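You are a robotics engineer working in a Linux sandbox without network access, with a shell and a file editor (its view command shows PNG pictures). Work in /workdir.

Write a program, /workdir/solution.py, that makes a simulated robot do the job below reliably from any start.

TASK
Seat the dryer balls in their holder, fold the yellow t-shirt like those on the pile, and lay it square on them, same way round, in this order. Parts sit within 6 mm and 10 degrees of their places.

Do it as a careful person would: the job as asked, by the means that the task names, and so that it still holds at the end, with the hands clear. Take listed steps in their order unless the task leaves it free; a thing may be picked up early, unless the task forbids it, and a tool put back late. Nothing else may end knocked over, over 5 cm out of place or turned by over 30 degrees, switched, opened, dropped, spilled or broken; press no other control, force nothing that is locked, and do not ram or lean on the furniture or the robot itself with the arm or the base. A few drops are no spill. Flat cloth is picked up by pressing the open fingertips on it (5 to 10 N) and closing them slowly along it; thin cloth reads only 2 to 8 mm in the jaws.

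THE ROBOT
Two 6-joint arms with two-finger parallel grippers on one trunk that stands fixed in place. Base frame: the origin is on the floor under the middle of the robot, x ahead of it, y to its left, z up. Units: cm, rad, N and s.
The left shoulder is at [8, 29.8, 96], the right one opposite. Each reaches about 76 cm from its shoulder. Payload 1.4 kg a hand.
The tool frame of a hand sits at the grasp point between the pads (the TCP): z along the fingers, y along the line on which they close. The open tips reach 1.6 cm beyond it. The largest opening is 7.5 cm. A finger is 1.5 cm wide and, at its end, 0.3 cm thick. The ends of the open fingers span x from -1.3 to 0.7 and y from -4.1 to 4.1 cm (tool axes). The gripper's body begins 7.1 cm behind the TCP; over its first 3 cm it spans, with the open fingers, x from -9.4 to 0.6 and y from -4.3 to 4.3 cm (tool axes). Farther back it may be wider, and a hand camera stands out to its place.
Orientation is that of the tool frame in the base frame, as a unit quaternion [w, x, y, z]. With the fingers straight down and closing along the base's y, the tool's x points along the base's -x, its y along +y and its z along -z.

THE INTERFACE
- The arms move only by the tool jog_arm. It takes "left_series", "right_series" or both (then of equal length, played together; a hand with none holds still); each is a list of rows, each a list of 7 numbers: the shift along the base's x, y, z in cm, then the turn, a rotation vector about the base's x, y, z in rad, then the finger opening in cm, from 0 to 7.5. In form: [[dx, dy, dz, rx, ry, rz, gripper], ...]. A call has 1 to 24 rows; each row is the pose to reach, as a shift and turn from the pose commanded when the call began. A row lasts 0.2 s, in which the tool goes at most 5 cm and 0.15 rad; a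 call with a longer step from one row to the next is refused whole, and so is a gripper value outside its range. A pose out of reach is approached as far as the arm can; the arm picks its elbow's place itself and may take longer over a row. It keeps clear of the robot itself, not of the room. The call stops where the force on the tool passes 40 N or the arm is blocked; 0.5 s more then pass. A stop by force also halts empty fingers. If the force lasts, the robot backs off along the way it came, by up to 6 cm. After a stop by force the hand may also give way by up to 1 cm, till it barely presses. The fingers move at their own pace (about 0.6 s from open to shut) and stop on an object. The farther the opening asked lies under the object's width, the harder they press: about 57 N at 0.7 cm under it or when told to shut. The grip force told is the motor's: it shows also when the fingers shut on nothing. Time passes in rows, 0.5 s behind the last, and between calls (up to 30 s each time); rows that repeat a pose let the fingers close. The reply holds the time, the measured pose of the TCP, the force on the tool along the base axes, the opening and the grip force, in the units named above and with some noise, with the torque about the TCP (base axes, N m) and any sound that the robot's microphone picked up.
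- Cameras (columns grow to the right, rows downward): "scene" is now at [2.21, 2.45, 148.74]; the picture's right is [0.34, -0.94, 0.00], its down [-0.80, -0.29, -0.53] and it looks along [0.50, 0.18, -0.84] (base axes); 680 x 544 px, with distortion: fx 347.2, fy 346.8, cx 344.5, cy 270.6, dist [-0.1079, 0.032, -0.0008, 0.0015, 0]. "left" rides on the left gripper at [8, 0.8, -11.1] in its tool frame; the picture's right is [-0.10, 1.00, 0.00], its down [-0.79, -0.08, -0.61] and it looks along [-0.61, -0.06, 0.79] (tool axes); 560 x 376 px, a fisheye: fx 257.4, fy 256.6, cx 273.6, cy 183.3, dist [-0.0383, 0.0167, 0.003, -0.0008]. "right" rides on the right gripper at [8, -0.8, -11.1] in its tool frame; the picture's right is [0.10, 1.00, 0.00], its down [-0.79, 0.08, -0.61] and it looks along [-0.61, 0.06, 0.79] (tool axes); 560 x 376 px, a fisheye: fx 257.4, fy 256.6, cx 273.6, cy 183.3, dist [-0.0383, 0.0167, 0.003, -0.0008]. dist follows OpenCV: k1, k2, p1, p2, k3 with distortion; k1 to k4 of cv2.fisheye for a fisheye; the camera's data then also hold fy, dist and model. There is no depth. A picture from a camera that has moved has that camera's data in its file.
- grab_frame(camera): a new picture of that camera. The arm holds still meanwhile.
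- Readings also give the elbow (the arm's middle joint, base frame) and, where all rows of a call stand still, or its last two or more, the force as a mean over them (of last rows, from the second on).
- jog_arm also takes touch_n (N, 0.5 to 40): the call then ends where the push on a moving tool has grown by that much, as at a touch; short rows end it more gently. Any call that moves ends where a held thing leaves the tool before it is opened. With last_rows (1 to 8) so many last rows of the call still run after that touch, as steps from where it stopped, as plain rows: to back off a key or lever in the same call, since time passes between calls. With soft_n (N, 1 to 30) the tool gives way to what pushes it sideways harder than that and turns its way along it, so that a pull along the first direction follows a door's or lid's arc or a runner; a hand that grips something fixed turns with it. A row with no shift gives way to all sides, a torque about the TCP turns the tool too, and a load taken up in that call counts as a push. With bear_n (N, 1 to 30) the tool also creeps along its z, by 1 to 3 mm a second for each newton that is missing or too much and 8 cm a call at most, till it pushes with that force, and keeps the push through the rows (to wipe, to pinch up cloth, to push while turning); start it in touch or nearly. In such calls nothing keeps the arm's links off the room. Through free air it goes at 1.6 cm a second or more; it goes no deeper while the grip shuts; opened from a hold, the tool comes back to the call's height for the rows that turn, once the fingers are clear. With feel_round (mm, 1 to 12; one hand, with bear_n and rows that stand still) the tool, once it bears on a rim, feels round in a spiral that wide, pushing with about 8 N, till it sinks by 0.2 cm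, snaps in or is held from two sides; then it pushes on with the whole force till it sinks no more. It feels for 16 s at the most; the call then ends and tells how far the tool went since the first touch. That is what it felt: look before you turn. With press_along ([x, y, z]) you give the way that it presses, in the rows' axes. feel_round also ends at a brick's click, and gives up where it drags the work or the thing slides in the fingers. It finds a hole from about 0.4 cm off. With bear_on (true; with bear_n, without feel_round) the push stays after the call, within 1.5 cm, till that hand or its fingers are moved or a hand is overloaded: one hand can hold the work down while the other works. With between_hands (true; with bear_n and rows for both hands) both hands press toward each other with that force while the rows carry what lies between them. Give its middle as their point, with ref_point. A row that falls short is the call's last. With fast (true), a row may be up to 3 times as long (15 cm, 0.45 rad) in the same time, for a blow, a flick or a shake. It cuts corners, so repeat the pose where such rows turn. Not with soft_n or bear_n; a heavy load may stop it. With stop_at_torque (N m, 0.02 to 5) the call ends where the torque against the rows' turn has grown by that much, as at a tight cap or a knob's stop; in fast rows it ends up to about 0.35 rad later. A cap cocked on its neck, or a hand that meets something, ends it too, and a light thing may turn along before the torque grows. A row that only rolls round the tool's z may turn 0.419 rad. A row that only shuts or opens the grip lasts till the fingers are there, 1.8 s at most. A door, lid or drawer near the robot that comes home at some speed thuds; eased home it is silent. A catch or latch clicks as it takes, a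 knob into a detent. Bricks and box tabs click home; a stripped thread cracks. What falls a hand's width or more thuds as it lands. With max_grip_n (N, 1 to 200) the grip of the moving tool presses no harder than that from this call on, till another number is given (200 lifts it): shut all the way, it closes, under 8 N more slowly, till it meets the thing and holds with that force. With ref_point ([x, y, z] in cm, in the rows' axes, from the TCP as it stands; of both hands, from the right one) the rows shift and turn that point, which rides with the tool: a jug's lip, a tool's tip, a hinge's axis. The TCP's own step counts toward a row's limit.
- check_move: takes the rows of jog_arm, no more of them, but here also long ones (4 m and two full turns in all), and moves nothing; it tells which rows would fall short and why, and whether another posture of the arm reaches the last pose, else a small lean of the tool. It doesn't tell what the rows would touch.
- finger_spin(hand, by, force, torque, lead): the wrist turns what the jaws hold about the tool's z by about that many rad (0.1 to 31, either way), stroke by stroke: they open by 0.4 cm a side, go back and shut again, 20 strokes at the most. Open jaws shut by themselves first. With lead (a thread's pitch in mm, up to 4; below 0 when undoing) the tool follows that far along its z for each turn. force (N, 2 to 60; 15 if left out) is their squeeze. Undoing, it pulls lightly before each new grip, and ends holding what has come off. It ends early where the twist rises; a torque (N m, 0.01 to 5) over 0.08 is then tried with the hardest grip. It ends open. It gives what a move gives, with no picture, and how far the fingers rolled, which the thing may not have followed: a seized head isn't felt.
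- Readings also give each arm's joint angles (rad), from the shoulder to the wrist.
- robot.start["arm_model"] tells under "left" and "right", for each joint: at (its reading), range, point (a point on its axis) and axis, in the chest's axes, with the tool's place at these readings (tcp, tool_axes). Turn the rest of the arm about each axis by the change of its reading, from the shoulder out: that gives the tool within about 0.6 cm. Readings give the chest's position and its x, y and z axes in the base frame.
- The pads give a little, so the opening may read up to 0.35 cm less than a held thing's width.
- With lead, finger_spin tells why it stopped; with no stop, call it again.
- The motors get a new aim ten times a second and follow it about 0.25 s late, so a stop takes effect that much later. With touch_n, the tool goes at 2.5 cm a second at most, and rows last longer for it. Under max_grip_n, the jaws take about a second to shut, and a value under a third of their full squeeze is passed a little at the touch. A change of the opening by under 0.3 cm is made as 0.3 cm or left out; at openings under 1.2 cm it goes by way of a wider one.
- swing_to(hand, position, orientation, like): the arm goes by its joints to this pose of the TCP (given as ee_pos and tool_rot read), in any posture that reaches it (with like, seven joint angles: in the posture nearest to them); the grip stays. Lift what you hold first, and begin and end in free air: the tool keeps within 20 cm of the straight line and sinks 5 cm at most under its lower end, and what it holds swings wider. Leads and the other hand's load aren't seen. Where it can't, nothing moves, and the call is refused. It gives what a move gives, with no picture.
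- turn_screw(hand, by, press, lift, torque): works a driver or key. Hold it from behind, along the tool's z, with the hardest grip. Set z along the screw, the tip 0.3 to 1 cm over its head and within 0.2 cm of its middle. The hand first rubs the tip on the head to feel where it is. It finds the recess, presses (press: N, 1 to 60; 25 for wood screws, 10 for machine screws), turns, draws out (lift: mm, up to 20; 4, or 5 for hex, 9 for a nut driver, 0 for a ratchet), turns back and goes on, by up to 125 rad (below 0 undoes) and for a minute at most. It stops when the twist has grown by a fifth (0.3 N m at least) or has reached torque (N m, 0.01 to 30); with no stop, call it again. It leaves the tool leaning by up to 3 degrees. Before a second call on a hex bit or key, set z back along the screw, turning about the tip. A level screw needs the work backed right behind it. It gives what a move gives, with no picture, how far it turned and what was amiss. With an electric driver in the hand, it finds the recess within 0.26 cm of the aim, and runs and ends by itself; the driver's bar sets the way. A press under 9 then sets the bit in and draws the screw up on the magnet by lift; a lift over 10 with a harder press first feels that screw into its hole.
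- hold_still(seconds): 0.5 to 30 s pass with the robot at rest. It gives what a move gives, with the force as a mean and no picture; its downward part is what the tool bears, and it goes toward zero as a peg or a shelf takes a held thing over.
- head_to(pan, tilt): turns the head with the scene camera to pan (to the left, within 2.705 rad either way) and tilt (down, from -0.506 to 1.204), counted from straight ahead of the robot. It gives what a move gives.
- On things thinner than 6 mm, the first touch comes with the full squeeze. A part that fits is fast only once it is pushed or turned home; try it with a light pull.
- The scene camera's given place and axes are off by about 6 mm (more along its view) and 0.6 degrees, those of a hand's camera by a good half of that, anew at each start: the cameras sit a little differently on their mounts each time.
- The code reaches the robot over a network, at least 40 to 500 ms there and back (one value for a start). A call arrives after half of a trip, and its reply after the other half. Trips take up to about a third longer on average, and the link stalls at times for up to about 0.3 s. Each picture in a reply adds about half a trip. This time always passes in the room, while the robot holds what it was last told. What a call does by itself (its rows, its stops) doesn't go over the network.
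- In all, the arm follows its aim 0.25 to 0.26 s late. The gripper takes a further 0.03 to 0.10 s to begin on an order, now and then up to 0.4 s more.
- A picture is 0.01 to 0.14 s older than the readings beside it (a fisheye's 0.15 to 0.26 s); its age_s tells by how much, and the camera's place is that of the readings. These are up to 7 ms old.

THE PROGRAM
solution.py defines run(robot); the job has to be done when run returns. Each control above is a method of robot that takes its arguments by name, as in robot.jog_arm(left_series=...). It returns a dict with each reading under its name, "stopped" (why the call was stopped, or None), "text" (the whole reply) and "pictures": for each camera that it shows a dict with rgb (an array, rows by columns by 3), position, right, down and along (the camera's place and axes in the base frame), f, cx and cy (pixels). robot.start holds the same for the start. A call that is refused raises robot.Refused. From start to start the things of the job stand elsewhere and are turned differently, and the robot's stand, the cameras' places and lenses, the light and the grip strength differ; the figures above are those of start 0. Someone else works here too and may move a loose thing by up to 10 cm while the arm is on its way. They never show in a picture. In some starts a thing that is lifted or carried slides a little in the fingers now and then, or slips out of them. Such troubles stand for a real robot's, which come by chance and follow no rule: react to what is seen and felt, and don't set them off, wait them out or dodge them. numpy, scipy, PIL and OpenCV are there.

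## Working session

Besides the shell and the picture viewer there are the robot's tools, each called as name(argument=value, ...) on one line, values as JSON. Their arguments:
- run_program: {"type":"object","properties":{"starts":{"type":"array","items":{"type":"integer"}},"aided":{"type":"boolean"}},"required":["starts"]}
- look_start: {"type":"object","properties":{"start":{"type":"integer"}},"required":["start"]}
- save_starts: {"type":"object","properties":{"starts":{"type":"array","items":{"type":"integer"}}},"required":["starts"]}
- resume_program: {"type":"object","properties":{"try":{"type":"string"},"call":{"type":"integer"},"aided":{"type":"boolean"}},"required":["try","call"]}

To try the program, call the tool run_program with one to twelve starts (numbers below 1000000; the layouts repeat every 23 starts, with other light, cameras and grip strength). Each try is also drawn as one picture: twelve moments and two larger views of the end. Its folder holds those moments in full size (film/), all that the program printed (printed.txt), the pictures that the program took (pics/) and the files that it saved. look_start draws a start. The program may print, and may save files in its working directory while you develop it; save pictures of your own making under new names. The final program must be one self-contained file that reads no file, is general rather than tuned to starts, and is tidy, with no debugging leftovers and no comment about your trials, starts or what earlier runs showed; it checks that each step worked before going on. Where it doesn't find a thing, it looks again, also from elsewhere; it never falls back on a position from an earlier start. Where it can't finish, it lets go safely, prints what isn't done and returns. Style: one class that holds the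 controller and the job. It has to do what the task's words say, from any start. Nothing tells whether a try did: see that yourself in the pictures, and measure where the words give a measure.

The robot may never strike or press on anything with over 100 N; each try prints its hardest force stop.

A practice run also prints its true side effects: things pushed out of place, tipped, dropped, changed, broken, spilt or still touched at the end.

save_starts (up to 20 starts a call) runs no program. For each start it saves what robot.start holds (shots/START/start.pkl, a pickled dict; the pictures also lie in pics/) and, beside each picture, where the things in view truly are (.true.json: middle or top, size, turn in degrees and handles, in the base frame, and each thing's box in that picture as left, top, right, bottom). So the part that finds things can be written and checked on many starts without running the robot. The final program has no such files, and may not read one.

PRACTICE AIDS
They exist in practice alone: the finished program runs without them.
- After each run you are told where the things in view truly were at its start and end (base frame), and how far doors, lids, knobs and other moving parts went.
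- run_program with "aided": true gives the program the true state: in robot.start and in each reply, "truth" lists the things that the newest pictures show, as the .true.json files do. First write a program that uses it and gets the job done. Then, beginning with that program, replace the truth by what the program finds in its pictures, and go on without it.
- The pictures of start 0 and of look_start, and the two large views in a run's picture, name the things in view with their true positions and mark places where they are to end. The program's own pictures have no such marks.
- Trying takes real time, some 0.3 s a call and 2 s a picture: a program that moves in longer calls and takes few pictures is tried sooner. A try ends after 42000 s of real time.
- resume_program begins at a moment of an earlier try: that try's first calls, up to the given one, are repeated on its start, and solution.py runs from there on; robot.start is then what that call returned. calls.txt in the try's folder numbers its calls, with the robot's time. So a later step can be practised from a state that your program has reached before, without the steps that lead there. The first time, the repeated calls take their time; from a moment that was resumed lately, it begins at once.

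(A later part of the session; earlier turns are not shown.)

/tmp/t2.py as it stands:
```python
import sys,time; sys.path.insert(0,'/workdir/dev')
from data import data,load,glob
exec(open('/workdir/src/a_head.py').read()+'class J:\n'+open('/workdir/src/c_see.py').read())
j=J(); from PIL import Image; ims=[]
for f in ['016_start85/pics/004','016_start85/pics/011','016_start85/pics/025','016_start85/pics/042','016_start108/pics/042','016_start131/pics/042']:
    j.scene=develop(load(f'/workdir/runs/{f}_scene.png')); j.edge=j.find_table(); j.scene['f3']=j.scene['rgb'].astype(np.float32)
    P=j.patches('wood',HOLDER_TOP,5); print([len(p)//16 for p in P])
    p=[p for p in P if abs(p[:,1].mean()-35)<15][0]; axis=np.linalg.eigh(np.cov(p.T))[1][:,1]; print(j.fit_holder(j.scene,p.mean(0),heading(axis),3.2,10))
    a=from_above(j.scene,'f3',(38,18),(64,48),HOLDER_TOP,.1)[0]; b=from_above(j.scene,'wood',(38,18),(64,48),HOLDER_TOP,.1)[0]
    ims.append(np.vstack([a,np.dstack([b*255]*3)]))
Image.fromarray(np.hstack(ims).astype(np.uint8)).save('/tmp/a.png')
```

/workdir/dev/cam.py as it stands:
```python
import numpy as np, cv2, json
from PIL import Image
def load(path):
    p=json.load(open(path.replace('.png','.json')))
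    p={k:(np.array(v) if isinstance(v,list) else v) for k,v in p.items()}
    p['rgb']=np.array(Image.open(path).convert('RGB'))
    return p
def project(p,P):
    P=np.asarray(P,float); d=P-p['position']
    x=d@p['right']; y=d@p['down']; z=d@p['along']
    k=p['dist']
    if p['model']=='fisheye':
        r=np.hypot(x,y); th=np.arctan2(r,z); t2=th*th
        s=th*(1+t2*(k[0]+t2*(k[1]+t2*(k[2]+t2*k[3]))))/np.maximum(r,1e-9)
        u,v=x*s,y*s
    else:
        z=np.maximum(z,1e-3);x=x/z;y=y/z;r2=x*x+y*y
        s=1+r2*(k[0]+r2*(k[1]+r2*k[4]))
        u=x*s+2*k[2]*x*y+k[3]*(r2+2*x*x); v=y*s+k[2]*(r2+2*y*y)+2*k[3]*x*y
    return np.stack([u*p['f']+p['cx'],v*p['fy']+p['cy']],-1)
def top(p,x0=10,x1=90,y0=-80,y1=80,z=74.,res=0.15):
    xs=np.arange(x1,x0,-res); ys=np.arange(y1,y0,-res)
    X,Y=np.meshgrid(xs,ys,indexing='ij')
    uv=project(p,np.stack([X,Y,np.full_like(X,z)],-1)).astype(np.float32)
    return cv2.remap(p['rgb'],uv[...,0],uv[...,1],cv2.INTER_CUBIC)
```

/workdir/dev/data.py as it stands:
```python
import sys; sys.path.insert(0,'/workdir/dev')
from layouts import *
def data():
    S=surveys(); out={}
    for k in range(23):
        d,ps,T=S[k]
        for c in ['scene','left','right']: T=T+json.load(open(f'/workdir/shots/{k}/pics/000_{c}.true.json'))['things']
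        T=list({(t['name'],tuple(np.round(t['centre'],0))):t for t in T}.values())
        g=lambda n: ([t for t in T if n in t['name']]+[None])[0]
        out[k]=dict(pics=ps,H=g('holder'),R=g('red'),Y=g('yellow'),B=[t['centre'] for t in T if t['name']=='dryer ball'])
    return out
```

View /workdir/start0/pics/000_scene.png

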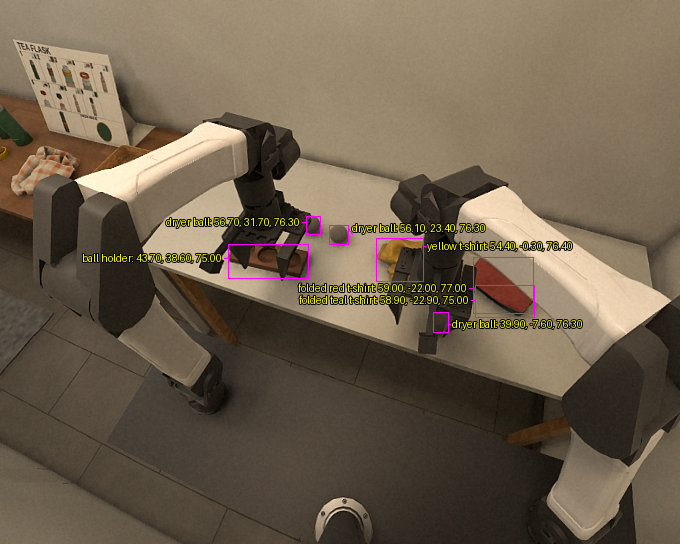

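```bash
cd /workdir; cat dev/stage.py; cat dev/sheet.py; cat dev/log.sh; cat dev/ed.py; cat dev/t2.py; ls runs | tail -30; W=220 dev/log.sh 030 '.' | grep -A90 start255 | head -120
```

```text
"""stage.py cols run... : the parked-arm scene pictures (LOOKs) of the shirt, centred on the lane"""
import sys,glob,os,re
sys.path.insert(0,'/workdir/dev')
from cam import *
S=int(os.environ.get('S',220)); D=float(os.environ.get('D',66)); cols=int(sys.argv[1]); rows=[]
for a in sys.argv[2:]:
    r,*f=a.split(':'); d=glob.glob(f'/workdir/runs/{r}*')[0]; log=open(d+'/log.txt').read()
    lane=float(re.search(r'LANE (\S+)',log)[1]); T=[float(t) for t in re.findall(r'LOOK (\S+)',log)]
    ps=sorted(glob.glob(d+'/pics/*_scene.png')); import json
    calls=[l for l in open(d+'/calls.txt')]
    # scene pictures that follow a LOOK time
    ts=[float(l.split()[1]) for l in calls if 'grab_frame' in l]
    ps=sorted(p for p in glob.glob(d+'/pics/*.png') if not os.path.basename(p).startswith('000')); ts=ts[len(ts)-len(ps):]
    ts,ps=zip(*[(t,p) for t,p in zip(ts,ps) if 'scene' in p])
    pick=sorted({min(range(len(ts)),key=lambda k:abs(ts[k]-t-0.3)+(9 if ts[k]<t-0.06 else 0)) for t in T})
    if f: pick=eval('pick['+f[0].replace('..',':')+']')
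    ims=[]
    for k in pick[:cols]:
        im=top(load(ps[k]),x0=49-D/2,x1=49+D/2,y0=lane-D/2,y1=lane+D/2,res=D/S,z=74.5)[:S,:S].copy()
        cv2.putText(im,os.path.basename(d).replace('start','')+' '+os.path.basename(ps[k])[:3],(3,11),0,0.38,(255,0,0),1); ims.append(im)
    rows.append(np.hstack(ims+[ims[0]*0]*(cols-len(ims))))
Image.fromarray(np.vstack(rows)).save('/tmp/a.png')
"""sheet.py xc yc D cols run[:first] ... : all scene pictures of these runs"""
import sys,glob,os,subprocess
args=[]
for a in sys.argv[5:]:
    r,*f=a.split(':'); r=os.path.basename(glob.glob(f'/workdir/runs/{r}*')[0]) if '_' not in r else r
    ns=[int(os.path.basename(p)[:3]) for p in sorted(glob.glob(f'/workdir/runs/{r}/pics/*_scene.png'))]
    if f: ns=eval('ns['+f[0].replace('..',':')+']')
    if ns: args.append(r+':'+','.join(map(str,ns)))
subprocess.run(['python3','/workdir/dev/big.py']+sys.argv[1:5]+args)
#!/bin/bash
# log.sh run pattern
for d in /workdir/runs/$1*; do echo "== $(basename $d)"; sed 's/np.float64//g; s/array//g; s/  */ /g' $d/log.txt | grep -E "$2" | cut -c1-${W:-170}; done
def sub(f,a,b):
    f='/workdir/src/'+f; s=open(f).read(); assert s.count(a)==1,(f,a,s.count(a)); open(f,'w').write(s.replace(a,b))
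def between(f,a,b,new):
    f='/workdir/src/'+f; s=open(f).read(); i=s.index(a); j=s.index(b,i+1); open(f,'w').write(s[:i]+new+s[j:])
def trial(job, steps):
    job.shift={'left':vec(0.6,-0.3),'right':vec(1.4,0.7)}
    job.survey()
    return steps[1:]
017_start85
018_start85
019_start85
020_start85
021_start85
022_start85
023_start85
024_start85
025_start232
025_start233
025_start237
025_start240
025_start246
025_start249
026_start85
027_start85
028_start85
029_start85
030_start253
030_start254
030_start255
030_start257
030_start258
030_start261
030_start262
030_start263
030_start265
030_start268
030_start269
030_start273
== 030_start255
SURVEY 6.0 21 edge 31.4 holder [49.5 23.9] 53.61 0.97 pile [ 62.4 -55.3] -7.5 0.92
BALL [37.4 4.6 76.3] of 3 cups [0, 1, 2] [0.97, 0.95, 0.95] 0.65
 ball seen [ 0. -0.9 0. ] 0.88 fine [ 0. -0.9 0.5]
 at ball left [37.6 3.8 75.8] want [37.5 3.7 75.9] yaw 0.0 tilt 0.0 [-3.3, 2.4, 0.3]
 holding 4.0 0.1
SURVEY 17.5 62 edge 31.4 holder [49.5 23.9] 55.14 0.97 pile [ 62.4 -55.3] -7.5 0.92
BALL [40.3 0.5 76.3] of 3 cups [0, 1, 2] [0.97, 0.96, 0.95] 0.59
 ball seen [ 0.3 -0. 0. ] 0.76 fine [0.1 0.2 0.7]
 at ball left [40.5 -0.3 76.2] want [40.4 -0.2 76.1] yaw 0.0 tilt 0.0 [0.6, -0.2, -0.6]
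 holding 4.73 56.6
 holder seen [-0.4 0.3] -3.6 0.76
 down [53.2 28.3 76.4] want [53.2 28.4 76.4] tilt 3.0 [0.3, 0.7, 0.9] 4.73
SURVEY 35.3 129 edge 31.4 holder [49.6 23.9] 54.62 0.83 pile [ 62.4 -55.3] -7.5 0.92
BALL [49.7 -4.7 76.3] of 2 cups [0, 1] [0.96, 0.95] 0.63
 ball seen [ 0.3 -0.3 0. ] 0.85 fine [-0.3 0.2 0.8]
 at ball left [49.8 -5.4 76.5] want [49.8 -5.5 76.4] yaw 0.0 tilt 24.0 [-2.7, 2.2, 1.1]
 holding 4.81 46.5
 holder seen [-0.1 -0.2] -3.2 0.84
 down [49.4 22.9 76.8] want [49.4 23.1 76.4] tilt 0.0 [0.6, 0.3, 3.0] 4.81
SURVEY 53.6 199 edge 31.4 holder [49.5 24. ] 54.39 0.77 pile [ 62.4 -55.3] -7.5 0.92
BALL [ 41.2 -14.4 76.4] of 1 cups [0] [0.95] 0.6
 ball seen [-0.3 -0.9 0. ] 0.93 fine [-0.3 -0.7 0.2]
 at ball right [ 40.9 -15.9 75.7] want [ 40.8 -15.8 75.7] yaw 0.0 tilt 0.0 [-0.4, -0.1, 0.3]
 holding 4.81 47.0
 down [39. -1.3 75.8] want [39. -1.4 75.5] tilt 0.0 [0.4, -0.1, 1.7] 4.81
SURVEY 71.4 261 edge 31.4 holder [49.5 24. ] 54.88 0.79 pile [ 62.4 -55.3] -7.5 0.91
BALL [39.1 0.5 76.4] of 1 cups [0] [0.97] 0.59
 ball seen [ 0.3 -0. 0. ] 0.8 fine [ 0.1 -0. 0.4]
 at ball left [39. -0.4 75.9] want [39. -0.2 75.9] yaw 0.0 tilt 0.0 [0.2, -0.6, -0.6]
 holding 4.86 48.7
 holder seen [ 0.3 -0.2] -3.6 0.54
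 down [45.7 18.1 76.6] want [45.8 18.1 76.4] tilt 0.0 [-0.5, 0.2, 1.0] 4.86
SURVEY 89.1 328 edge 31.4 holder [49.5 24.1] 54.71 0.76 pile [ 62.4 -55.3] -7.5 0.91
LANE -11.0 gap 1.84 hem 69.0
LOOK 89.1 330 area 305 []
 frame [ 65.9 -21.2] 198.0 W 22.17 L 17.78 fill 0.83
LOOK 89.1 332 area 301 []
HEAP [ 57.9 -23.3] turn 146.0 goal [ 46.9 -11. ]
LOOK 105.9 784 area 328 []
HEAP [ 48. -11.2] turn 38.0 goal [ 46.9 -11. ]
LOOK 117.0 918 area 325 []
HEAP [ 47. -10.7] turn 21.0 goal [ 46.9 -11. ]
LAY [([46.4, 1.4]), ([ 38.2, -16.7])] 9.5
 refused, gap 17.1 cost 21.81 right hand would fall short: row 2, 3, 4, 5, 6, 7, 8, 9 (row 2: joint 6 at its end (1 is at the shoulder); short by 10.3 cm and 2.234 rad; another posture of the arm reaches the last pose)
 refused, gap 18.42 cost 27.41 right hand would fall short: row 2, 3, 4, 5, 6, 7, 8, 9 (row 2: joint 6 at its end (1 is at the shoulder); short by 10.3 cm and 2.234 rad; another posture of the arm reaches the last pose)
 refused, gap 20.28 cost 48.01 right hand would fall short: row 5, 6, 7 (row 5: joint 4 at its end (1 is at the shoulder); short by 18.3 cm and 3.072 rad; another posture of the arm reaches the last pose)
 refused, gap 21.64 cost 52.91 right hand would fall short: row 5, 6, 7, 8 (row 5: joint 4 at its end (1 is at the shoulder); short by 18.1 cm and 2.985 rad; another posture of the arm reaches the last pose)
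 refused, gap 22.51 cost 77.2 right hand would fall short: row 5, 6, 7 (row 5: joint 4 at its end (1 is at the shoulder); short by 18.3 cm and 3.072 rad; another posture of the arm reaches the last pose)
 refused, gap 23.9 cost 82.1 right hand would fall short: row 5, 6, 7, 8 (row 5: joint 4 at its end (1 is at the shoulder); short by 18.1 cm and 2.985 rad; another posture of the arm reaches the last pose)
 refused, gap 24.95 cost 104.1 right hand would fall short: row 5, 6, 7, 8 (row 5: joint 4 at its end (1 is at the shoulder); short by 18.1 cm and 2.985 rad; another posture of the arm reaches the last pose)
 refused, gap 26.1 cost 130.3 right hand would fall short: row 5, 6, 7, 8 (row 5: joint 4 at its end (1 is at the shoulder); short by 18.1 cm and 2.985 rad; another posture of the arm reaches the last pose)
 stance [(-30, 43, 43), (90, 43, 43)] gap 27.0 cost 150.2
 shift left [-0.1 -0.7] + [-1.2 1.9] n 219 cost 0.4
 touch left [47. -0. 75.1] target [46.3 0.7 73.9] goal [45.7 2.3] [-0.1, 0.7, 2.7]
 shift right [-0.4 -1.4] + [1. 1.4] n 128 cost 0.47
 touch right [ 37.9 -18. 74.3] target [ 37.8 -18.1 73.1] goal [ 37.8 -17.5] [-3.1, -4.1, 9.2]
 closed left 132.5 [44.7 3.5 74.8] [-8.0, 5.3, 13.3] 0.0
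 closed right 132.5 [ 38.4 -17.1 74.4] [-0.9, -0.8, 6.4] 0.18
LOOK 139.8 1211 area 337 []
 frame [55.4 -5. ] 210.0 W 21.75 L 22.32 fill 0.81
LOOK 139.8 1213 area 331 []
HEAP [ 47. -10.6] turn 18.0 goal [ 46.9 -11. ]
LAY [([46.2, 1.8]), ([ 38.7, -16.9])] 9.5
 refused, gap 17.5 cost 17.26 right hand would fall short: row 2, 3, 4, 5, 6, 7, 8, 9 (row 2: joint 6 at its end (1 is at the shoulder); short by 10.3 cm and 2.234 rad; another posture of the arm reaches the last pose)
 refused, gap 18.86 cost 22.86 right hand would fall short: row 2, 3, 4, 5, 6, 7, 8, 9 (row 2: joint 6 at its end (1 is at the shoulder); short by 10.2 cm and 2.234 rad; another posture of the arm reaches the last pose)
 refused, gap 20.74 cost 43.46 right hand would fall short: row 5, 6, 7 (row 5: joint 4 at its end (1 is at the shoulder); short by 18.4 cm and 3.107 rad; another posture of the arm reaches the last pose)
 refused, gap 22.11 cost 48.36 right hand would fall short: row 5, 6, 7, 8 (row 5: joint 4 at its end (1 is at the shoulder); short by 18.0 cm and 2.985 rad; another posture of the arm reaches the last pose)
 refused, gap 23.27 cost 73.77 right hand would fall short: row 5, 6, 7, 8 (row 5: joint 4 at its end (1 is at the shoulder); short by 18.0 cm and 2.985 rad; another posture of the arm reaches the last pose)
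 refused, gap 24.47 cost 82.1 right hand would fall short: row 5, 6, 7, 8 (row 5: joint 4 at its end (1 is at the shoulder); short by 18.0 cm and 2.985 rad; another posture of the arm reaches the last pose)
 refused, gap 25.41 cost 109.7 right hand would fall short: row 5, 6, 7, 8 (row 5: joint 4 at its end (1 is at the shoulder); short by 18.0 cm and 2.985 rad; another posture of the arm reaches the last pose)
 refused, gap 26.56 cost 130.3 right hand would fall short: row 5, 6, 7, 8 (row 5: joint 4 at its end (1 is at the shoulder); short by 18.0 cm and 2.985 rad; another posture of the arm reaches the last pose)
 stance [(-30, 43, 43), (90, 43, 43)] gap 27.46 cost 150.2
 shift left [-0.1 -0.7] + [-1.1 2.2] n 192 cost 0.51
 touch left [46.9 0.6 75. ] target [46.1 1.1 73.9] goal [46.7 0.8] [-1.5, 1.1, 3.7]
 shift right [-0.4 -1.4] + [0.6 0.5] n 87 cost 0.49
 touch right [ 38.5 -18.2 74.4] target [ 38.3 -18.2 73.9] goal [ 38.3 -17.6] [-1.0, -2.6, 4.2]
 closed left 153.6 [45.8 1.7 74.8] [-7.2, 3.9, 12.6] 0.0
 closed right 153.6 [ 38.9 -17.4 74.4] [-1.3, -1.6, 5.5] 0.42
LOOK 161.0 1453 area 334 []
 frame [55.5 -5.1] 210.0 W 21.51 L 22.14 fill 0.82
LOOK 161.0 1455 area 329 []
HEAP [ 47.1 -10.5] turn 20.0 goal [ 46.9 -11. ]
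LAY [([46.6, 1.8]), ([ 38.6, -16.4])] 9.5
 refused, gap 17.14 cost 21.34 right hand would fall short: row 2, 3, 4, 5, 6, 7, 8, 9 (row 2: joint 6 at its end (1 is at the shoulder); short by 10.4 cm and 2.251 rad; another posture of the arm reaches the last pose)
 refused, gap 18.47 cost 26.94 right hand would fall short: row 2, 3, 4, 5, 6, 7, 8, 9 (row 2: joint 6 at its end (1 is at the shoulder); short by 10.4 cm and 2.234 rad; another posture of the arm reaches the last pose)
 refused, gap 20.34 cost 47.54 right hand would fall short: row 5, 6, 7 (row 5: joint 4 at its end (1 is at the shoulder); short by 18.4 cm and 3.107 rad; another posture of the arm reaches the last pose)
 refused, gap 21.7 cost 52.44 right hand would fall short: row 5, 6, 7, 8 (row 5: joint 4 at its end (1 is at the shoulder); short by 18.0 cm and 2.985 rad; another posture of the arm reaches the last pose)
 refused, gap 22.6 cost 77.2 right hand would fall short: row 5, 6, 7 (row 5: joint 4 at its end (1 is at the shoulder); short by 18.4 cm and 3.107 rad; another posture of the arm reaches the last pose)
 refused, gap 23.99 cost 82.1 right hand would fall short: row 5, 6, 7, 8 (row 5: joint 4 at its end (1 is at the shoulder); short by 18.0 cm and 2.985 rad; another posture of the arm reaches the last pose)
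 refused, gap 24.95 cost 104.1 right hand would fall short: row 5, 6, 7, 8 (row 5: joint 4 at its end (1 is at the shoulder); short by 18.0 cm and 2.985 rad; another posture of the arm reaches the last pose)
```

```bash
cd /workdir; S=200 D=60 python3 dev/stage.py 8 030_start255:-8.. 030_start253:-8.. 030_start257:-8.. 030_start269:-8.. 030_start262:-8..
```

```text
(no output)
```

View /tmp/a.png

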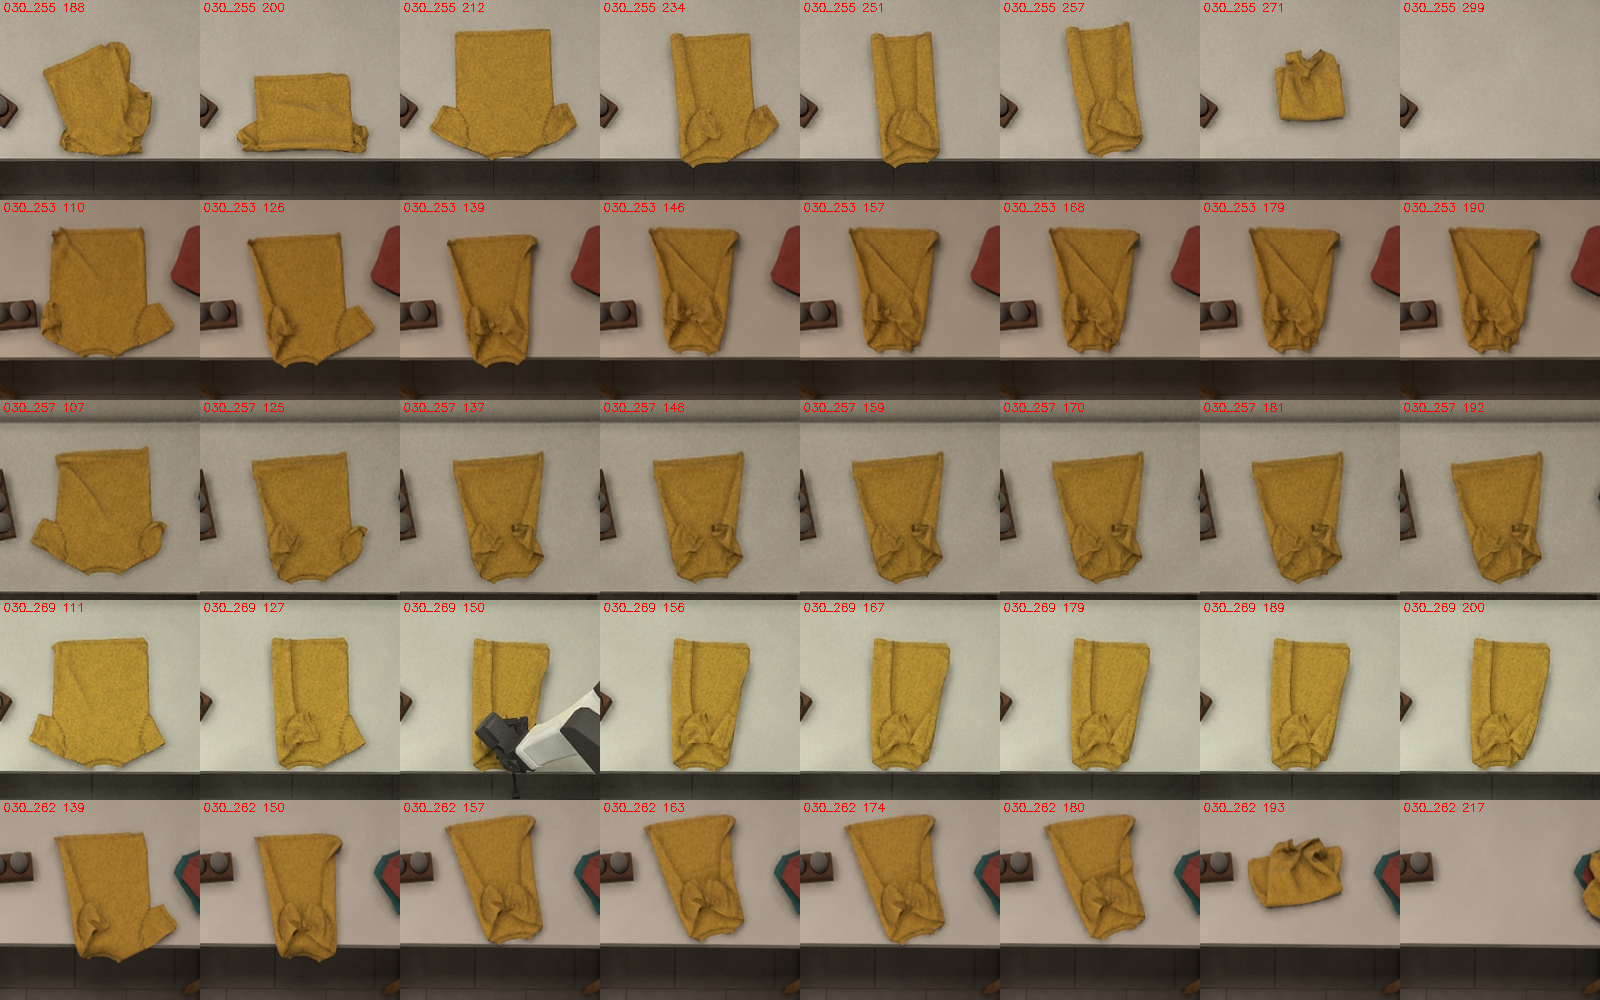

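```bash
cd /workdir; for s in 261 265 263 258; do W=260 dev/log.sh 030_start$s 'STOPPED|refused|NO STANCE|LANE|FAILED|ROT OFF|SLEEVE|LAY|stance|SURVEY 6' | head -32; done
```

```text
== 030_start261
LANE -18.0 gap 1.26 hem 64.9
LAY [([41.2, -5.6]), ([ 32.5, -23.2])] 9.5
 refused, gap 17.13 cost 51.34 right hand would fall short: row 5, 6, 7 (row 5: joint 4 at its end (1 is at the shoulder); short by 15.1 cm and 2.461 rad; another posture of the arm reaches the last pose)
 refused, gap 19.05 cost 71.6 right hand would fall short: row 5, 6, 7 (row 5: joint 4 at its end (1 is at the shoulder); short by 15.1 cm and 2.461 rad; another posture of the arm reaches the last pose)
 refused, gap 20.0 cost 86.6 right hand would fall short: row 5, 6, 7 (row 5: joint 4 at its end (1 is at the shoulder); short by 15.1 cm and 2.461 rad; another posture of the arm reaches the last pose)
 stance [(0, 10, 10), (90, 36, 36)] gap 20.88 cost 92.2
 STOPPED 120.8 None [('right hand out of reach, approached as far as the arm can', 'row 7 (row 7: joint 6 at its end (1 is at the shoulder); short by 0.6 cm and 0.14 rad)')] [([29.4, -8.9, 76.2]), ([ 27.2, -28.9, 76.3])]
 STOPPED 121.6 None [('right hand out of reach, approached as far as the arm can', 'row 1 (row 1: joint 6 at its end (1 is at the shoulder); short by 0.8 cm and 0.105 rad)')] [([29.4, -8.8, 77.1]), ([ 27.1, -28.8, 76.6])]
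 STOPPED 123.0 None [('right hand out of reach, approached as far as the arm can', "row 4 (row 4: the arm would meet the robot's body; short by 0.3 cm and 0.017 rad)")] [([27.4, 0.4, 82.5]), ([ 24.7, -32.3, 81.9])]
LAY [([29.2, -7.8]), ([ 46.4, -39.2])] 19.5
 stance [(-45, 0, 0), (45, 0, 0)] gap 23.04 cost 0.0
LAY [([53.8, -1.4]), ([ 56.4, -26.4])] 12.77
 stance [(-75, 28, 54), (75, 10, 20)] gap 25.09 cost 49.49
SLEEVE left 27.73 20.91
 stance [(3, 0, 45)] gap 99 cost 0.0
 STOPPED 181.9 None [('left hand out of reach, approached as far as the arm can', "row 1 (row 1: the arm would meet the robot's body; short by 0.5 cm and 0.0 rad)")] [([ 33.9, -21.1, 76.1])]
 STOPPED 182.8 None [('left hand out of reach, approached as far as the arm can', "row 1 (row 1: the arm would meet the robot's body; short by 1.2 cm and 0.0 rad)")] [([ 33.9, -21.2, 76.1])]
 STOPPED 183.5 None [('left hand out of reach, approached as far as the arm can', "row 1 (row 1: the arm would meet the robot's body; short by 0.5 cm and 0.0 rad)")] [([ 33.9, -21.2, 76.1])]
 STOPPED 184.7 None [('left hand out of reach, approached as far as the arm can', "row 3 (row 3: the arm would meet the robot's body; short by 0.5 cm and 0.0 rad)")] [([ 33.8, -21.1, 76. ])]
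 STOPPED 185.5 None [('left hand out of reach, approached as far as the arm can', "row 1 (row 1: the arm would meet the robot's body; short by 3.4 cm and 0.0 rad)")] [([ 33.8, -21.1, 76. ])]
SLEEVE right 28.37 21.77
 refused, gap 99 cost 0.0 right hand would fall short: row 6, 7, 8, 9 (row 6: the arm would meet the other arm; short by 4.5 cm and 0.122 rad; no clear posture reaches the last pose from here)
 refused, gap 99 cost 7.0 right hand would fall short: row 6, 7, 8, 9 (row 6: the arm would meet the other arm; short by 4.5 cm and 0.122 rad; no clear posture reaches the last pose from here)
 refused, gap 99 cost 15.0 right hand would fall short: row 6, 7, 8, 9 (row 6: the arm would meet the other arm; short by 6.1 cm and 0.157 rad; no clear posture reaches the last pose from here)
 refused, gap 99 cost 15.0 right hand would fall short: row 6, 7, 8, 9 (row 6: the arm would meet the other arm; short by 3.3 cm and 0.087 rad; no clear posture reaches the last pose from here)
 refused, gap 99 cost 22.0 right hand would fall short: row 6, 7, 8, 9 (row 6: the arm would meet the other arm; short by 6.1 cm and 0.157 rad; no clear posture reaches the last pose from here)
 refused, gap 99 cost 22.0 right hand would fall short: row 6, 7, 8, 9 (row 6: the arm would meet the other arm; short by 4.6 cm and 0.122 rad; no clear posture reaches the last pose from here)
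 refused, gap 99 cost 126.45 right hand would fall short: row 6, 7, 8, 9 (row 6: the arm would meet the other arm; short by 6.0 cm and 0.157 rad; no clear posture reaches the last pose from here)
 NO STANCE [([ 37. , -42.8, 74. ])]
SLEEVE right 28.38 21.77
 refused, gap 99 cost 0.0 right hand would fall short: row 6, 7, 8, 9 (row 6: the arm would meet the other arm; short by 4.5 cm and 0.122 rad; no clear posture reaches the last pose from here)
== 030_start265
LANE -13.0 gap -7.19 hem 64.7
LAY [([42. , -2.6]), ([ 33.2, -20.5])] 9.5
 refused, gap 16.28 cost 24.87 right hand would fall short: row 2, 3, 4, 5, 6, 7, 8, 9 (row 2: joint 6 at its end (1 is at the shoulder); short by 9.0 cm and 2.164 rad; another posture of the arm reaches the last pose)
 refused, gap 17.87 cost 34.6 right hand would fall short: row 5, 6, 7 (row 5: joint 4 at its end (1 is at the shoulder); short by 16.9 cm and 2.793 rad; another posture of the arm reaches the last pose)
 refused, gap 18.95 cost 58.94 right hand would fall short: row 5, 6, 7 (row 5: joint 4 at its end (1 is at the shoulder); short by 16.9 cm and 2.793 rad; another posture of the arm reaches the last pose)
 refused, gap 19.96 cost 71.6 right hand would fall short: row 5, 6, 7 (row 5: joint 4 at its end (1 is at the shoulder); short by 16.9 cm and 2.793 rad; another posture of the arm reaches the last pose)
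 stance [(30, 0, 0), (60, 43, 43)] gap 21.18 cost 90.1
LAY [([27.8, -2. ]), ([ 49.4, -29.4])] 19.5
 stance [(-45, 0, 0), (45, 0, 0)] gap 23.3 cost 0.0
LAY [([53., 2.]), ([ 54.2, -23. ])] 12.71
 stance [(-75, 20, 43), (75, 0, 21)] gap 20.7 cost 55.28
SLEEVE left 28.46 18.14
 stance [(0, 0, 42)] gap 99 cost 0.0
 STOPPED 158.5 None [('left hand out of reach, approached as far as the arm can', "row 1 (row 1: the arm would meet the robot's body; short by 0.5 cm and 0.0 rad)")] [([ 33.9, -13. , 76. ])]
 STOPPED 159.5 None [('left hand out of reach, approached as far as the arm can', "row 1 (row 1: the arm would meet the robot's body; short by 1.2 cm and 0.0 rad)")] [([ 33.9, -12.9, 76. ])]
 STOPPED 160.6 None [('left hand out of reach, approached as far as the arm can', "row 1 (row 1: the arm would meet the robot's body; short by 1.2 cm and 0.0 rad)")] [([ 33.9, -12.9, 76. ])]
 STOPPED 161.6 None [('left hand out of reach, approached as far as the arm can', "row 1 (row 1: the arm would meet the robot's body; short by 1.2 cm and 0.0 rad)")] [([ 33.9, -13. , 76. ])]
 STOPPED 162.4 None [('left hand out of reach, approached as far as the arm can', "row 1 (row 1: the arm would meet the robot's body; short by 0.6 cm and 0.0 rad)")] [([ 33.9, -13. , 76. ])]
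 STOPPED 163.6 None [('left hand out of reach, approached as far as the arm can', "row 3 (row 3: the arm would meet the robot's body; short by 0.6 cm and 0.0 rad)")] [([ 33.7, -12.7, 75.9])]
 STOPPED 164.4 None [('left hand out of reach, approached as far as the arm can', "row 1 (row 1: the arm would meet the robot's body; short by 3.3 cm and 0.0 rad)")] [([ 33.7, -12.7, 75.9])]
SLEEVE right 29.64 17.98
 refused, gap 99 cost 0.0 right hand would fall short: row 6, 7, 8, 9 (row 6: the arm would meet the other arm; short by 2.7 cm and 0.105 rad; no clear posture reaches the last pose from here)
 refused, gap 99 cost 7.0 right hand would fall short: row 6, 7, 8, 9 (row 6: the arm would meet the other arm; short by 3.9 cm and 0.157 rad; no clear posture reaches the last pose from here)
 refused, gap 99 cost 15.0 right hand would fall short: row 6, 7, 8, 9 (row 6: the arm would meet the other arm; short by 2.5 cm and 0.087 rad; no clear posture reaches the last pose from here)
 refused, gap 99 cost 15.0 right hand would fall short: row 6, 7, 8, 9 (row 6: the arm would meet the other arm; short by 3.5 cm and 0.14 rad; no clear posture reaches the last pose from here)
 refused, gap 99 cost 22.0 right hand would fall short: row 6, 7, 8, 9 (row 6: the arm would meet the other arm; short by 3.6 cm and 0.14 rad; no clear posture reaches the last pose from here)
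 refused, gap 99 cost 22.0 right hand would fall short: row 6, 7, 8, 9 (row 6: the arm would meet the other arm; short by 4.2 cm and 0.175 rad; no clear posture reaches the last pose from here)
 refused, gap 99 cost 118.57 right hand would fall short: row 6, 7, 8, 9 (row 6: the arm would meet the other arm; short by 4.6 cm and 0.192 rad; no clear posture reaches the last pose from here)
 refused, gap 99 cost 119.0 right hand would fall short: row 6, 7, 8, 9 (row 6: the arm would meet the other arm; short by 4.8 cm and 0.192 rad; no clear posture reaches the last pose from here)
 refused, gap 99 cost 125.12 right hand would fall short: row 6, 7, 8, 9 (row 6: the arm would meet the other arm; short by 5.3 cm and 0.192 rad; no clear posture reaches the last pose from here)
 NO STANCE [([ 36. , -32.2, 74. ])]
== 030_start263
SURVEY 63.6 241 edge 22.0 holder [34.8 62.5] 99.66 0.65 pile [ 41.6 -24.4] -16.5 1.07
LANE 12.0 gap 2.27 hem 63.0
LAY [([41. , 25.4]), ([31.6, 7.1])] 9.5
 stance [(30, 0, 0), (120, 20, 20)] gap 16.84 cost 16.44
LAY [([27., 23.]), ([43.4, -4.8])] 19.5
 stance [(-45, 0, 0), (45, 0, 0)] gap 27.44 cost 0.0
 STOPPED 123.0 None [('left hand out of reach, approached as far as the arm can', "row 10 (row 10: the arm would meet the robot's body; short by 1.7 cm and 0.087 rad)")] [([20.6, 33.2, 89.5]), ([ 34.4, -18.4, 88.9])]
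 STOPPED 124.0 None [('left hand out of reach, approached as far as the arm can', "row 1 (row 1: the arm would meet the robot's body; short by 1.4 cm and 0.0 rad)")] [([20.6, 33.3, 89.5]), ([ 35. , -17.4, 87.9])]
 STOPPED 125.7 None [('left hand out of reach, approached as far as the arm can', "row 1 (row 1: the arm would meet the robot's body; short by 3.2 cm and 0.0 rad)")] [([20.6, 33.2, 89.5]), ([ 37.3, -14.2, 88.3])]
 STOPPED 127.2 None [('left hand out of reach, approached as far as the arm can', "row 1 (row 1: the arm would meet the robot's body; short by 4.1 cm and 0.0 rad)")] [([20.6, 33.3, 89.4]), ([ 39.5, -10.8, 88. ])]
LAY [([27., 23.]), ([43.4, -4.8])] 19.5
 refused, gap 27.44 cost 0.0 left hand would fall short: row 2, 3, 4 (row 2: the arm would meet the robot's body; short by 14.4 cm and 0.803 rad; another posture of the arm reaches the last pose)
 refused, gap 29.68 cost 7.0 left hand would fall short: row 1, 2, 3, 4, 5 (row 1: the arm would meet the robot's body; short by 1.2 cm and 0.07 rad; another posture of the arm reaches the last pose)
 refused, gap 31.87 cost 14.0 left hand would fall short: row 1, 2, 3, 4, 5 (row 1: the arm would meet the robot's body; short by 2.9 cm and 0.192 rad; another posture of the arm reaches the last pose)
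 refused, gap 33.61 cost 19.6 left hand would fall short: row 1, 2, 3, 4, 5, 8, 9 (row 1: the arm would meet the robot's body; short by 3.9 cm and 0.262 rad; another posture of the arm reaches the last pose)
 refused, gap 34.4 cost 33.6 left hand would fall short: row 1, 2, 3, 4, 5, 8, 9 (row 1: the arm would meet the robot's body; short by 3.9 cm and 0.262 rad; another posture of the arm reaches the last pose)
 refused, gap 35.31 cost 36.12 left hand would fall short: row 1, 2, 3, 4, 5, 8, 9 (row 1: the arm would meet the robot's body; short by 4.6 cm and 0.297 rad; another posture of the arm reaches the last pose)
 refused, gap 36.74 cost 45.1 left hand would fall short: row 2, 3, 4, 5 (row 2: the arm would meet the robot's body; short by 16.8 cm and 1.134 rad; another posture of the arm reaches the last pose)
 refused, gap 37.64 cost 59.1 left hand would fall short: row 2, 3, 4, 5 (row 2: the arm would meet the robot's body; short by 16.8 cm and 1.134 rad; another posture of the arm reaches the last pose)
 refused, gap 38.63 cost 79.7 left hand would fall short: row 2, 3, 4, 5 (row 2: the arm would meet the robot's body; short by 16.8 cm and 1.134 rad; another posture of the arm reaches the last pose)
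 refused, gap 39.37 cost 109.7 left hand would fall short: row 2, 3, 4, 5 (row 2: the arm would meet the robot's body; short by 16.8 cm and 1.117 rad; another posture of the arm reaches the last pose)
 refused, gap 40.31 cost 175.27 left hand would fall short: row 2, 3, 4, 5 (row 2: the arm would meet the robot's body; short by 16.8 cm and 1.117 rad; another posture of the arm reaches the last pose)
 refused, gap 41.23 cost 205.27 left hand would fall short: row 2, 3, 4, 5 (row 2: the arm would meet the robot's body; short by 16.9 cm and 1.134 rad; another posture of the arm reaches the last pose)
 refused, gap 42.15 cost 268.58 left hand would fall short: row 2, 3, 4, 5 (row 2: the arm would meet the robot's body; short by 16.9 cm and 1.134 rad; another posture of the arm reaches the last pose)
 NO STANCE [([26.9, 22.8, 74. ]), ([43.3, -5. , 74. ])]
LAY [([27., 23.]), ([43.6, -4.8])] 19.5
 refused, gap 27.56 cost 0.0 left hand would fall short: row 2, 3, 4 (row 2: the arm would meet the robot's body; short by 14.4 cm and 0.803 rad; another posture of the arm reaches the last pose)
 refused, gap 29.8 cost 7.0 left hand would fall short: row 1, 2, 3, 4, 5 (row 1: the arm would meet the robot's body; short by 1.2 cm and 0.07 rad; another posture of the arm reaches the last pose)
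 refused, gap 31.99 cost 14.0 left hand would fall short: row 1, 2, 3, 4, 5 (row 1: the arm would meet the robot's body; short by 2.9 cm and 0.192 rad; another posture of the arm reaches the last pose)
 refused, gap 33.73 cost 19.6 left hand would fall short: row 1, 2, 3, 4, 5, 8, 9 (row 1: the arm would meet the robot's body; short by 3.9 cm and 0.262 rad; another posture of the arm reaches the last pose)
 refused, gap 34.5 cost 33.6 left hand would fall short: row 1, 2, 3, 4, 5, 8, 9 (row 1: the arm would meet the robot's body; short by 3.9 cm and 0.262 rad; another posture of the arm reaches the last pose)
== 030_start258
SURVEY 6.3 22 edge 32.6 holder [58.7 25.1] -173.82 1.0 pile [ 62.4 -39.3] -18.75 0.99
 STOPPED 14.8 stopped in row 8 (left hand): the held thing left the tool; the commanded pose is now the measured one [] [([46.2, 12.4, 85.5])]
SURVEY 68.7 250 edge 32.6 holder [58.7 25.1] -173.91 0.74 pile [ 62.4 -39.3] -18.75 1.0
LANE -4.0 gap 1.57 hem 69.0
LAY [([51.8, 9.4]), ([41. , -8.2])] 9.5
 refused, gap 17.53 cost 32.2 right hand would fall short: row 2, 3, 4, 5, 6, 7, 8, 9 (row 2: joint 6 at its end (1 is at the shoulder); short by 12.7 cm and 2.426 rad; another posture of the arm reaches the last pose)
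 refused, gap 18.68 cost 37.1 right hand would fall short: row 2, 3, 4, 5, 6, 7, 8, 9 (row 2: joint 6 at its end (1 is at the shoulder); short by 12.7 cm and 2.409 rad; another posture of the arm reaches the last pose)
 refused, gap 20.09 cost 44.5 right hand would fall short: row 2, 3, 4, 5, 6, 7, 8, 9 (row 2: joint 6 at its end (1 is at the shoulder); short by 12.7 cm and 2.409 rad; another posture of the arm reaches the last pose)
 refused, gap 20.88 cost 59.5 right hand would fall short: row 5, 6, 7 (row 5: joint 4 at its end (1 is at the shoulder); short by 18.6 cm and 3.229 rad; another posture of the arm reaches the last pose)
 refused, gap 22.19 cost 67.1 right hand would fall short: row 2, 3, 4, 5, 6, 7, 8, 9 (row 2: joint 6 at its end (1 is at the shoulder); short by 12.7 cm and 2.409 rad; another posture of the arm reaches the last pose)
 refused, gap 23.11 cost 82.1 right hand would fall short: row 2, 3, 4, 5, 6, 7, 8, 9 (row 2: joint 6 at its end (1 is at the shoulder); short by 12.7 cm and 2.409 rad; another posture of the arm reaches the last pose)
 refused, gap 24.25 cost 104.1 right hand would fall short: row 5, 6, 7 (row 5: joint 4 at its end (1 is at the shoulder); short by 18.6 cm and 3.229 rad; another posture of the arm reaches the last pose)
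 refused, gap 25.05 cost 120.2 right hand would fall short: row 2, 3, 4, 5, 6, 7, 8, 9 (row 2: joint 6 at its end (1 is at the shoulder); short by 12.7 cm and 2.409 rad; another posture of the arm reaches the last pose)
 refused, gap 25.78 cost 135.2 right hand would fall short: row 5, 6, 7 (row 5: joint 4 at its end (1 is at the shoulder); short by 18.6 cm and 3.229 rad; another posture of the arm reaches the last pose)
 NO STANCE [([51.1, 9. , 74. ]), ([40.3, -8.6, 74. ])]
LAY [([51.6, 9.4]), ([41. , -8.2])] 9.5
 refused, gap 17.72 cost 31.77 right hand would fall short: row 2, 3, 4, 5, 6, 7, 8, 9 (row 2: joint 6 at its end (1 is at the shoulder); short by 12.8 cm and 2.461 rad; another posture of the arm reaches the last pose)
 refused, gap 18.66 cost 37.1 right hand would fall short: row 2, 3, 4, 5, 6, 7, 8, 9 (row 2: joint 6 at its end (1 is at the shoulder); short by 12.7 cm and 2.409 rad; another posture of the arm reaches the last pose)
 refused, gap 20.05 cost 42.27 right hand would fall short: row 2, 3, 4, 5, 6, 7, 8, 9 (row 2: joint 6 at its end (1 is at the shoulder); short by 12.7 cm and 2.409 rad; another posture of the arm reaches the last pose)
 refused, gap 20.83 cost 57.27 right hand would fall short: row 5, 6, 7 (row 5: joint 4 at its end (1 is at the shoulder); short by 18.6 cm and 3.229 rad; another posture of the arm reaches the last pose)
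 refused, gap 22.18 cost 67.1 right hand would fall short: row 2, 3, 4, 5, 6, 7, 8, 9 (row 2: joint 6 at its end (1 is at the shoulder); short by 12.7 cm and 2.409 rad; another posture of the arm reaches the last pose)
 refused, gap 23.11 cost 82.1 right hand would fall short: row 2, 3, 4, 5, 6, 7, 8, 9 (row 2: joint 6 at its end (1 is at the shoulder); short by 12.7 cm and 2.409 rad; another posture of the arm reaches the last pose)
 refused, gap 24.25 cost 104.1 right hand would fall short: row 5, 6, 7 (row 5: joint 4 at its end (1 is at the shoulder); short by 18.6 cm and 3.229 rad; another posture of the arm reaches the last pose)
 refused, gap 25.02 cost 120.2 right hand would fall short: row 2, 3, 4, 5, 6, 7, 8, 9 (row 2: joint 6 at its end (1 is at the shoulder); short by 12.7 cm and 2.409 rad; another posture of the arm reaches the last pose)
 refused, gap 25.74 cost 135.2 right hand would fall short: row 5, 6, 7 (row 5: joint 4 at its end (1 is at the shoulder); short by 18.6 cm and 3.229 rad; another posture of the arm reaches the last pose)
 NO STANCE [([50.9, 9. , 74. ]), ([40.3, -8.6, 74. ])]
LAY [([51.6, 9.4]), ([41. , -8.2])] 9.5
 refused, gap 17.72 cost 31.77 right hand would fall short: row 2, 3, 4, 5, 6, 7, 8, 9 (row 2: joint 6 at its end (1 is at the shoulder); short by 12.8 cm and 2.461 rad; another posture of the arm reaches the last pose)
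 refused, gap 18.66 cost 37.1 right hand would fall short: row 2, 3, 4, 5, 6, 7, 8, 9 (row 2: joint 6 at its end (1 is at the shoulder); short by 12.7 cm and 2.409 rad; another posture of the arm reaches the last pose)
 refused, gap 20.05 cost 42.27 right hand would fall short: row 2, 3, 4, 5, 6, 7, 8, 9 (row 2: joint 6 at its end (1 is at the shoulder); short by 12.7 cm and 2.409 rad; another posture of the arm reaches the last pose)
 refused, gap 20.83 cost 57.27 right hand would fall short: row 5, 6, 7 (row 5: joint 4 at its end (1 is at the shoulder); short by 18.6 cm and 3.229 rad; another posture of the arm reaches the last pose)
```

```bash
cd /workdir; for d in runs/030*; do echo $d $(grep LOOK $d/log.txt | tail -1 | cut -c1-30) $(stat -c %y $d/log.txt | cut -c12-19) $(stat -c %y $d/pics/000_scene.png | cut -c12-19); done; cat dev/mock2.py; cat dev/layouts.py | head -40
```

```text
runs/030_start253 LOOK 311.3 3793 area 739 [] 11:26:47 00:00:00
runs/030_start254 LOOK 482.1 3843 area 349 [] 11:28:09 00:00:00
runs/030_start255 LOOK 401.5 5027 area 360 [] 11:47:11 00:00:00
runs/030_start257 LOOK 323.3 3715 area 773 [] 11:26:28 00:00:00
runs/030_start258 LOOK 104.3 947 area 313 [] 10:40:35 00:00:00
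runs/030_start261 LOOK 185.5 2175 area 672 [] 11:01:18 00:00:00
runs/030_start262 LOOK 349.7 4439 area 440 [] 11:38:25 00:00:00
runs/030_start263 LOOK 133.0 1547 area 832 [] 10:49:51 00:00:00
runs/030_start265 LOOK 164.4 2108 area 685 [] 10:59:15 00:00:00
runs/030_start268 10:33:58 00:00:00
runs/030_start269 LOOK 291.8 3429 area 747 [] 11:21:39 00:00:00
runs/030_start273 LOOK 147.8 1462 area 317 [] 10:49:19 00:00:00
"""kinematic stand-in: mock2.py layouts..."""
import pickle,numpy as np,sys,os,builtins,time
sys.path.insert(0,'/workdir/dev')
from data import data
from cam import load
from scipy.spatial.transform import Rotation as Rot
D=data()
class Refused(Exception): pass
def turned(path,c,c1,a=0):
    p=load('/workdir/runs/'+path+'_scene.png'); R=Rot.from_euler('z',a,degrees=True)
    p['position']=R.apply(p['position']-[*c,0])+[*c1,0]
    for k in('right','down','along'): p[k]=R.apply(p[k])
    return p
class Mock:
    Refused=Refused
    def __init__(s,st,g):
        s.start=pickle.load(open(f'/workdir/shots/{st}/start.pkl','rb')); s.n={k:v for k,v in s.start.items()}; s.g=g; s.st=st; s.tag=''; s.cmd={h:np.array(s.n[h+'_ee_pos']) for h in('left','right')}
    def check_move(s,**kw): return {'text':'every row is in reach'}
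    def jog_arm(s,**kw):
        n=dict(s.n); g=s.g
        for h in('left','right'):
            rows=kw.get(h+'_series')
            if not rows: continue
            assert len(rows)<=24
            p=s.cmd[h];q=n[h+'_tool_rot'];R=Rot.from_quat([*q[1:],q[0]]); pr=np.zeros(7); bad=[]; low=[]
            for r in np.array(rows):
                assert np.linalg.norm(r[:3]-pr[:3])<=5 and (Rot.from_rotvec(r[3:6])*Rot.from_rotvec(pr[3:6]).inv()).magnitude()<=.15 and 0<=r[6]<=7.5,(r,pr,s.tag)
                pr=r; Q=Rot.from_rotvec(r[3:6])*R; tip=p+r[:3]+Q.apply(g['TIP']); m=g['posture'](h,tip,Q)
                if m[0]<0.0: bad.append((np.round(tip),round(m[0],2)))
                t=tip.copy(); t[2]=max(t[2],74.3); low.append(s.job.headroom(t,Q))
            if bad: print('  UNREACH',s.tag,h,len(bad),min(bad,key=lambda b:b[1]))
            if min(low)<0.8: print('  LOW',s.tag,h,round(min(low),1))
            q=Q.as_quat(); s.cmd[h]=p+pr[:3]; n[h+'_ee_pos']=list(p+pr[:3]+[0,0,max(0,74.3-tip[2])]); n[h+'_tool_rot']=[q[3],*q[:3]]; n[h+'_opening']=4.6 if pr[6]==4.0 and s.tag=='balls' else max(pr[6],.3); N=len(rows)
        n['t']=round(n['t']+N*.2+.7,1); n['stopped']=None; s.n=n; return n
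    def head_to(s,**kw): return s.n
    def grab_frame(s,camera):
        P=dict(s.start['pictures']); j=s.job; t=s.tag; to=(j.hem,j.lane)
        P['scene']={'turn_heap':lambda:turned('016_start85/pics/042',(44,-4),(j.front+12,j.lane)),
          'shake_out_heap':lambda:turned('016_start85/pics/054',(63,0),(j.front+32,j.lane)),'hang_by_sleeves':lambda:turned('016_start108/pics/065',(63,-1),(j.front+32,j.lane)),
          'hang_by_hem':lambda:turned('018_start85/pics/078',(66.2,-3.3),to),'fold_sideleft':lambda:turned('018_start85/pics/094',(66.2,-3.3),to),
          'fold_cornerleft':lambda:turned('018_start85/pics/094',(66.2,-3.3),to),'fold_sideright':lambda:turned('015_start85/pics/106',(66.5,-3.3),to),
          'fold_cornerright':lambda:turned('015_start85/pics/106',(66.5,-3.3),to),'fold_in_half':lambda:turned('020_start85/pics/122',(57,-4),(max(62,j.edge+22),j.lane)) if s.n['left_opening']>1 else turned('015_start85/pics/106',(66.5,-3.3),to),
          'drag_onto_pile':lambda:turned('021_start85/pics/142',(47.6,-49.7),j.pile.centre,j.pile.yaw+25)}.get(t,lambda:D[s.st]['pics'][0])()
        return {'pictures':P}
for st in map(int,sys.argv[1:]):
    g={}; exec(open('/workdir/solution.py').read(),g)
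    if not os.environ.get('V'): g['note']=lambda *a: print(' ',m.tag,*[round(float(x),1) if isinstance(x,float) else x for x in a]) if a[0] in('FAILED','PUSH','HALF','  NO STANCE','LANE','CORNER','  tow bend') or a[0]=='  stance' and a[-1]>45 else None
    print('==',st); m=Mock(st,g); J=g['LaundryJob']; j=m.job=J(m)
    for name in 'turn_heap shake_out_heap hang_by_sleeves hang_by_hem fold_side fold_in_half drag_onto_pile'.split():
        def w(*a,f=getattr(j,name),name=name,**k):
            m.tag=name+(a[1] if name in('fold_side',) else ''); r=f(*a,**k)
            if name=='shake_out_heap': m.tag=name
            return r
        setattr(j,name,w)
    def balls():
        j.survey(); m.tag='balls'; j.ball_in_view=lambda p,place: place; j.holder_in_view=lambda p: j.holder; B=j.find_loose_balls()
        for k,b in enumerate(B):
            j.find_loose_balls=lambda:[b]
            j.fetch_ball(); j.seat_ball(k); j.park('left','right')
        m.tag=''; j.survey=lambda:(j.park('left','right'),j.look())
    j.seat_balls=balls; t=time.time()
    j.run(); print(m.n['t'],'cpu',round(time.time()-t))
import sys,glob,json; sys.path.insert(0,'/workdir/dev')
from cam import *
def surveys():
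    out={}
    for d in sorted(glob.glob('/workdir/runs/00[469]_start*')):
        s=int(d.split('start')[1])
        try: T=json.load(open(d+'/truth.json'))
        except: continue
        if T and isinstance(T[0],list): T=list({(t['name'],tuple(t['centre'])):t for l in T for t in l}.values())
        out[s%23]=(d,[load(f) for f in sorted(glob.glob(d+'/pics/*_scene.png'))[1:]],T)
    return out
if __name__=='__main__':
    S=surveys(); tiles=[]
    for k in range(23):
        d,ps,T=S[k]
        ims=[top(p,x0=10,x1=95,y0=-95,y1=75,res=.34) for p in ps]
        im=ims[0].copy(); im[:,:130]=ims[1][:,:130]; im[:,310:]=ims[2][:,310:]
        px=lambda x,y:(int((75-y)/.34),int((95-x)/.34))
        for s in (1,-1):
            for r in (48,65): cv2.circle(im,px(6,30*s),int(r/.34),(0,255,0) if r==48 else (0,0,255),1)
        cv2.putText(im,str(k),(5,20),0,0.7,(255,0,0),2); tiles.append(im[:250,:500])
    tiles.append(tiles[0]*0)
    Image.fromarray(np.vstack([np.hstack(tiles[i:i+4]) for i in range(0,24,4)])).save('/tmp/a.png')
```

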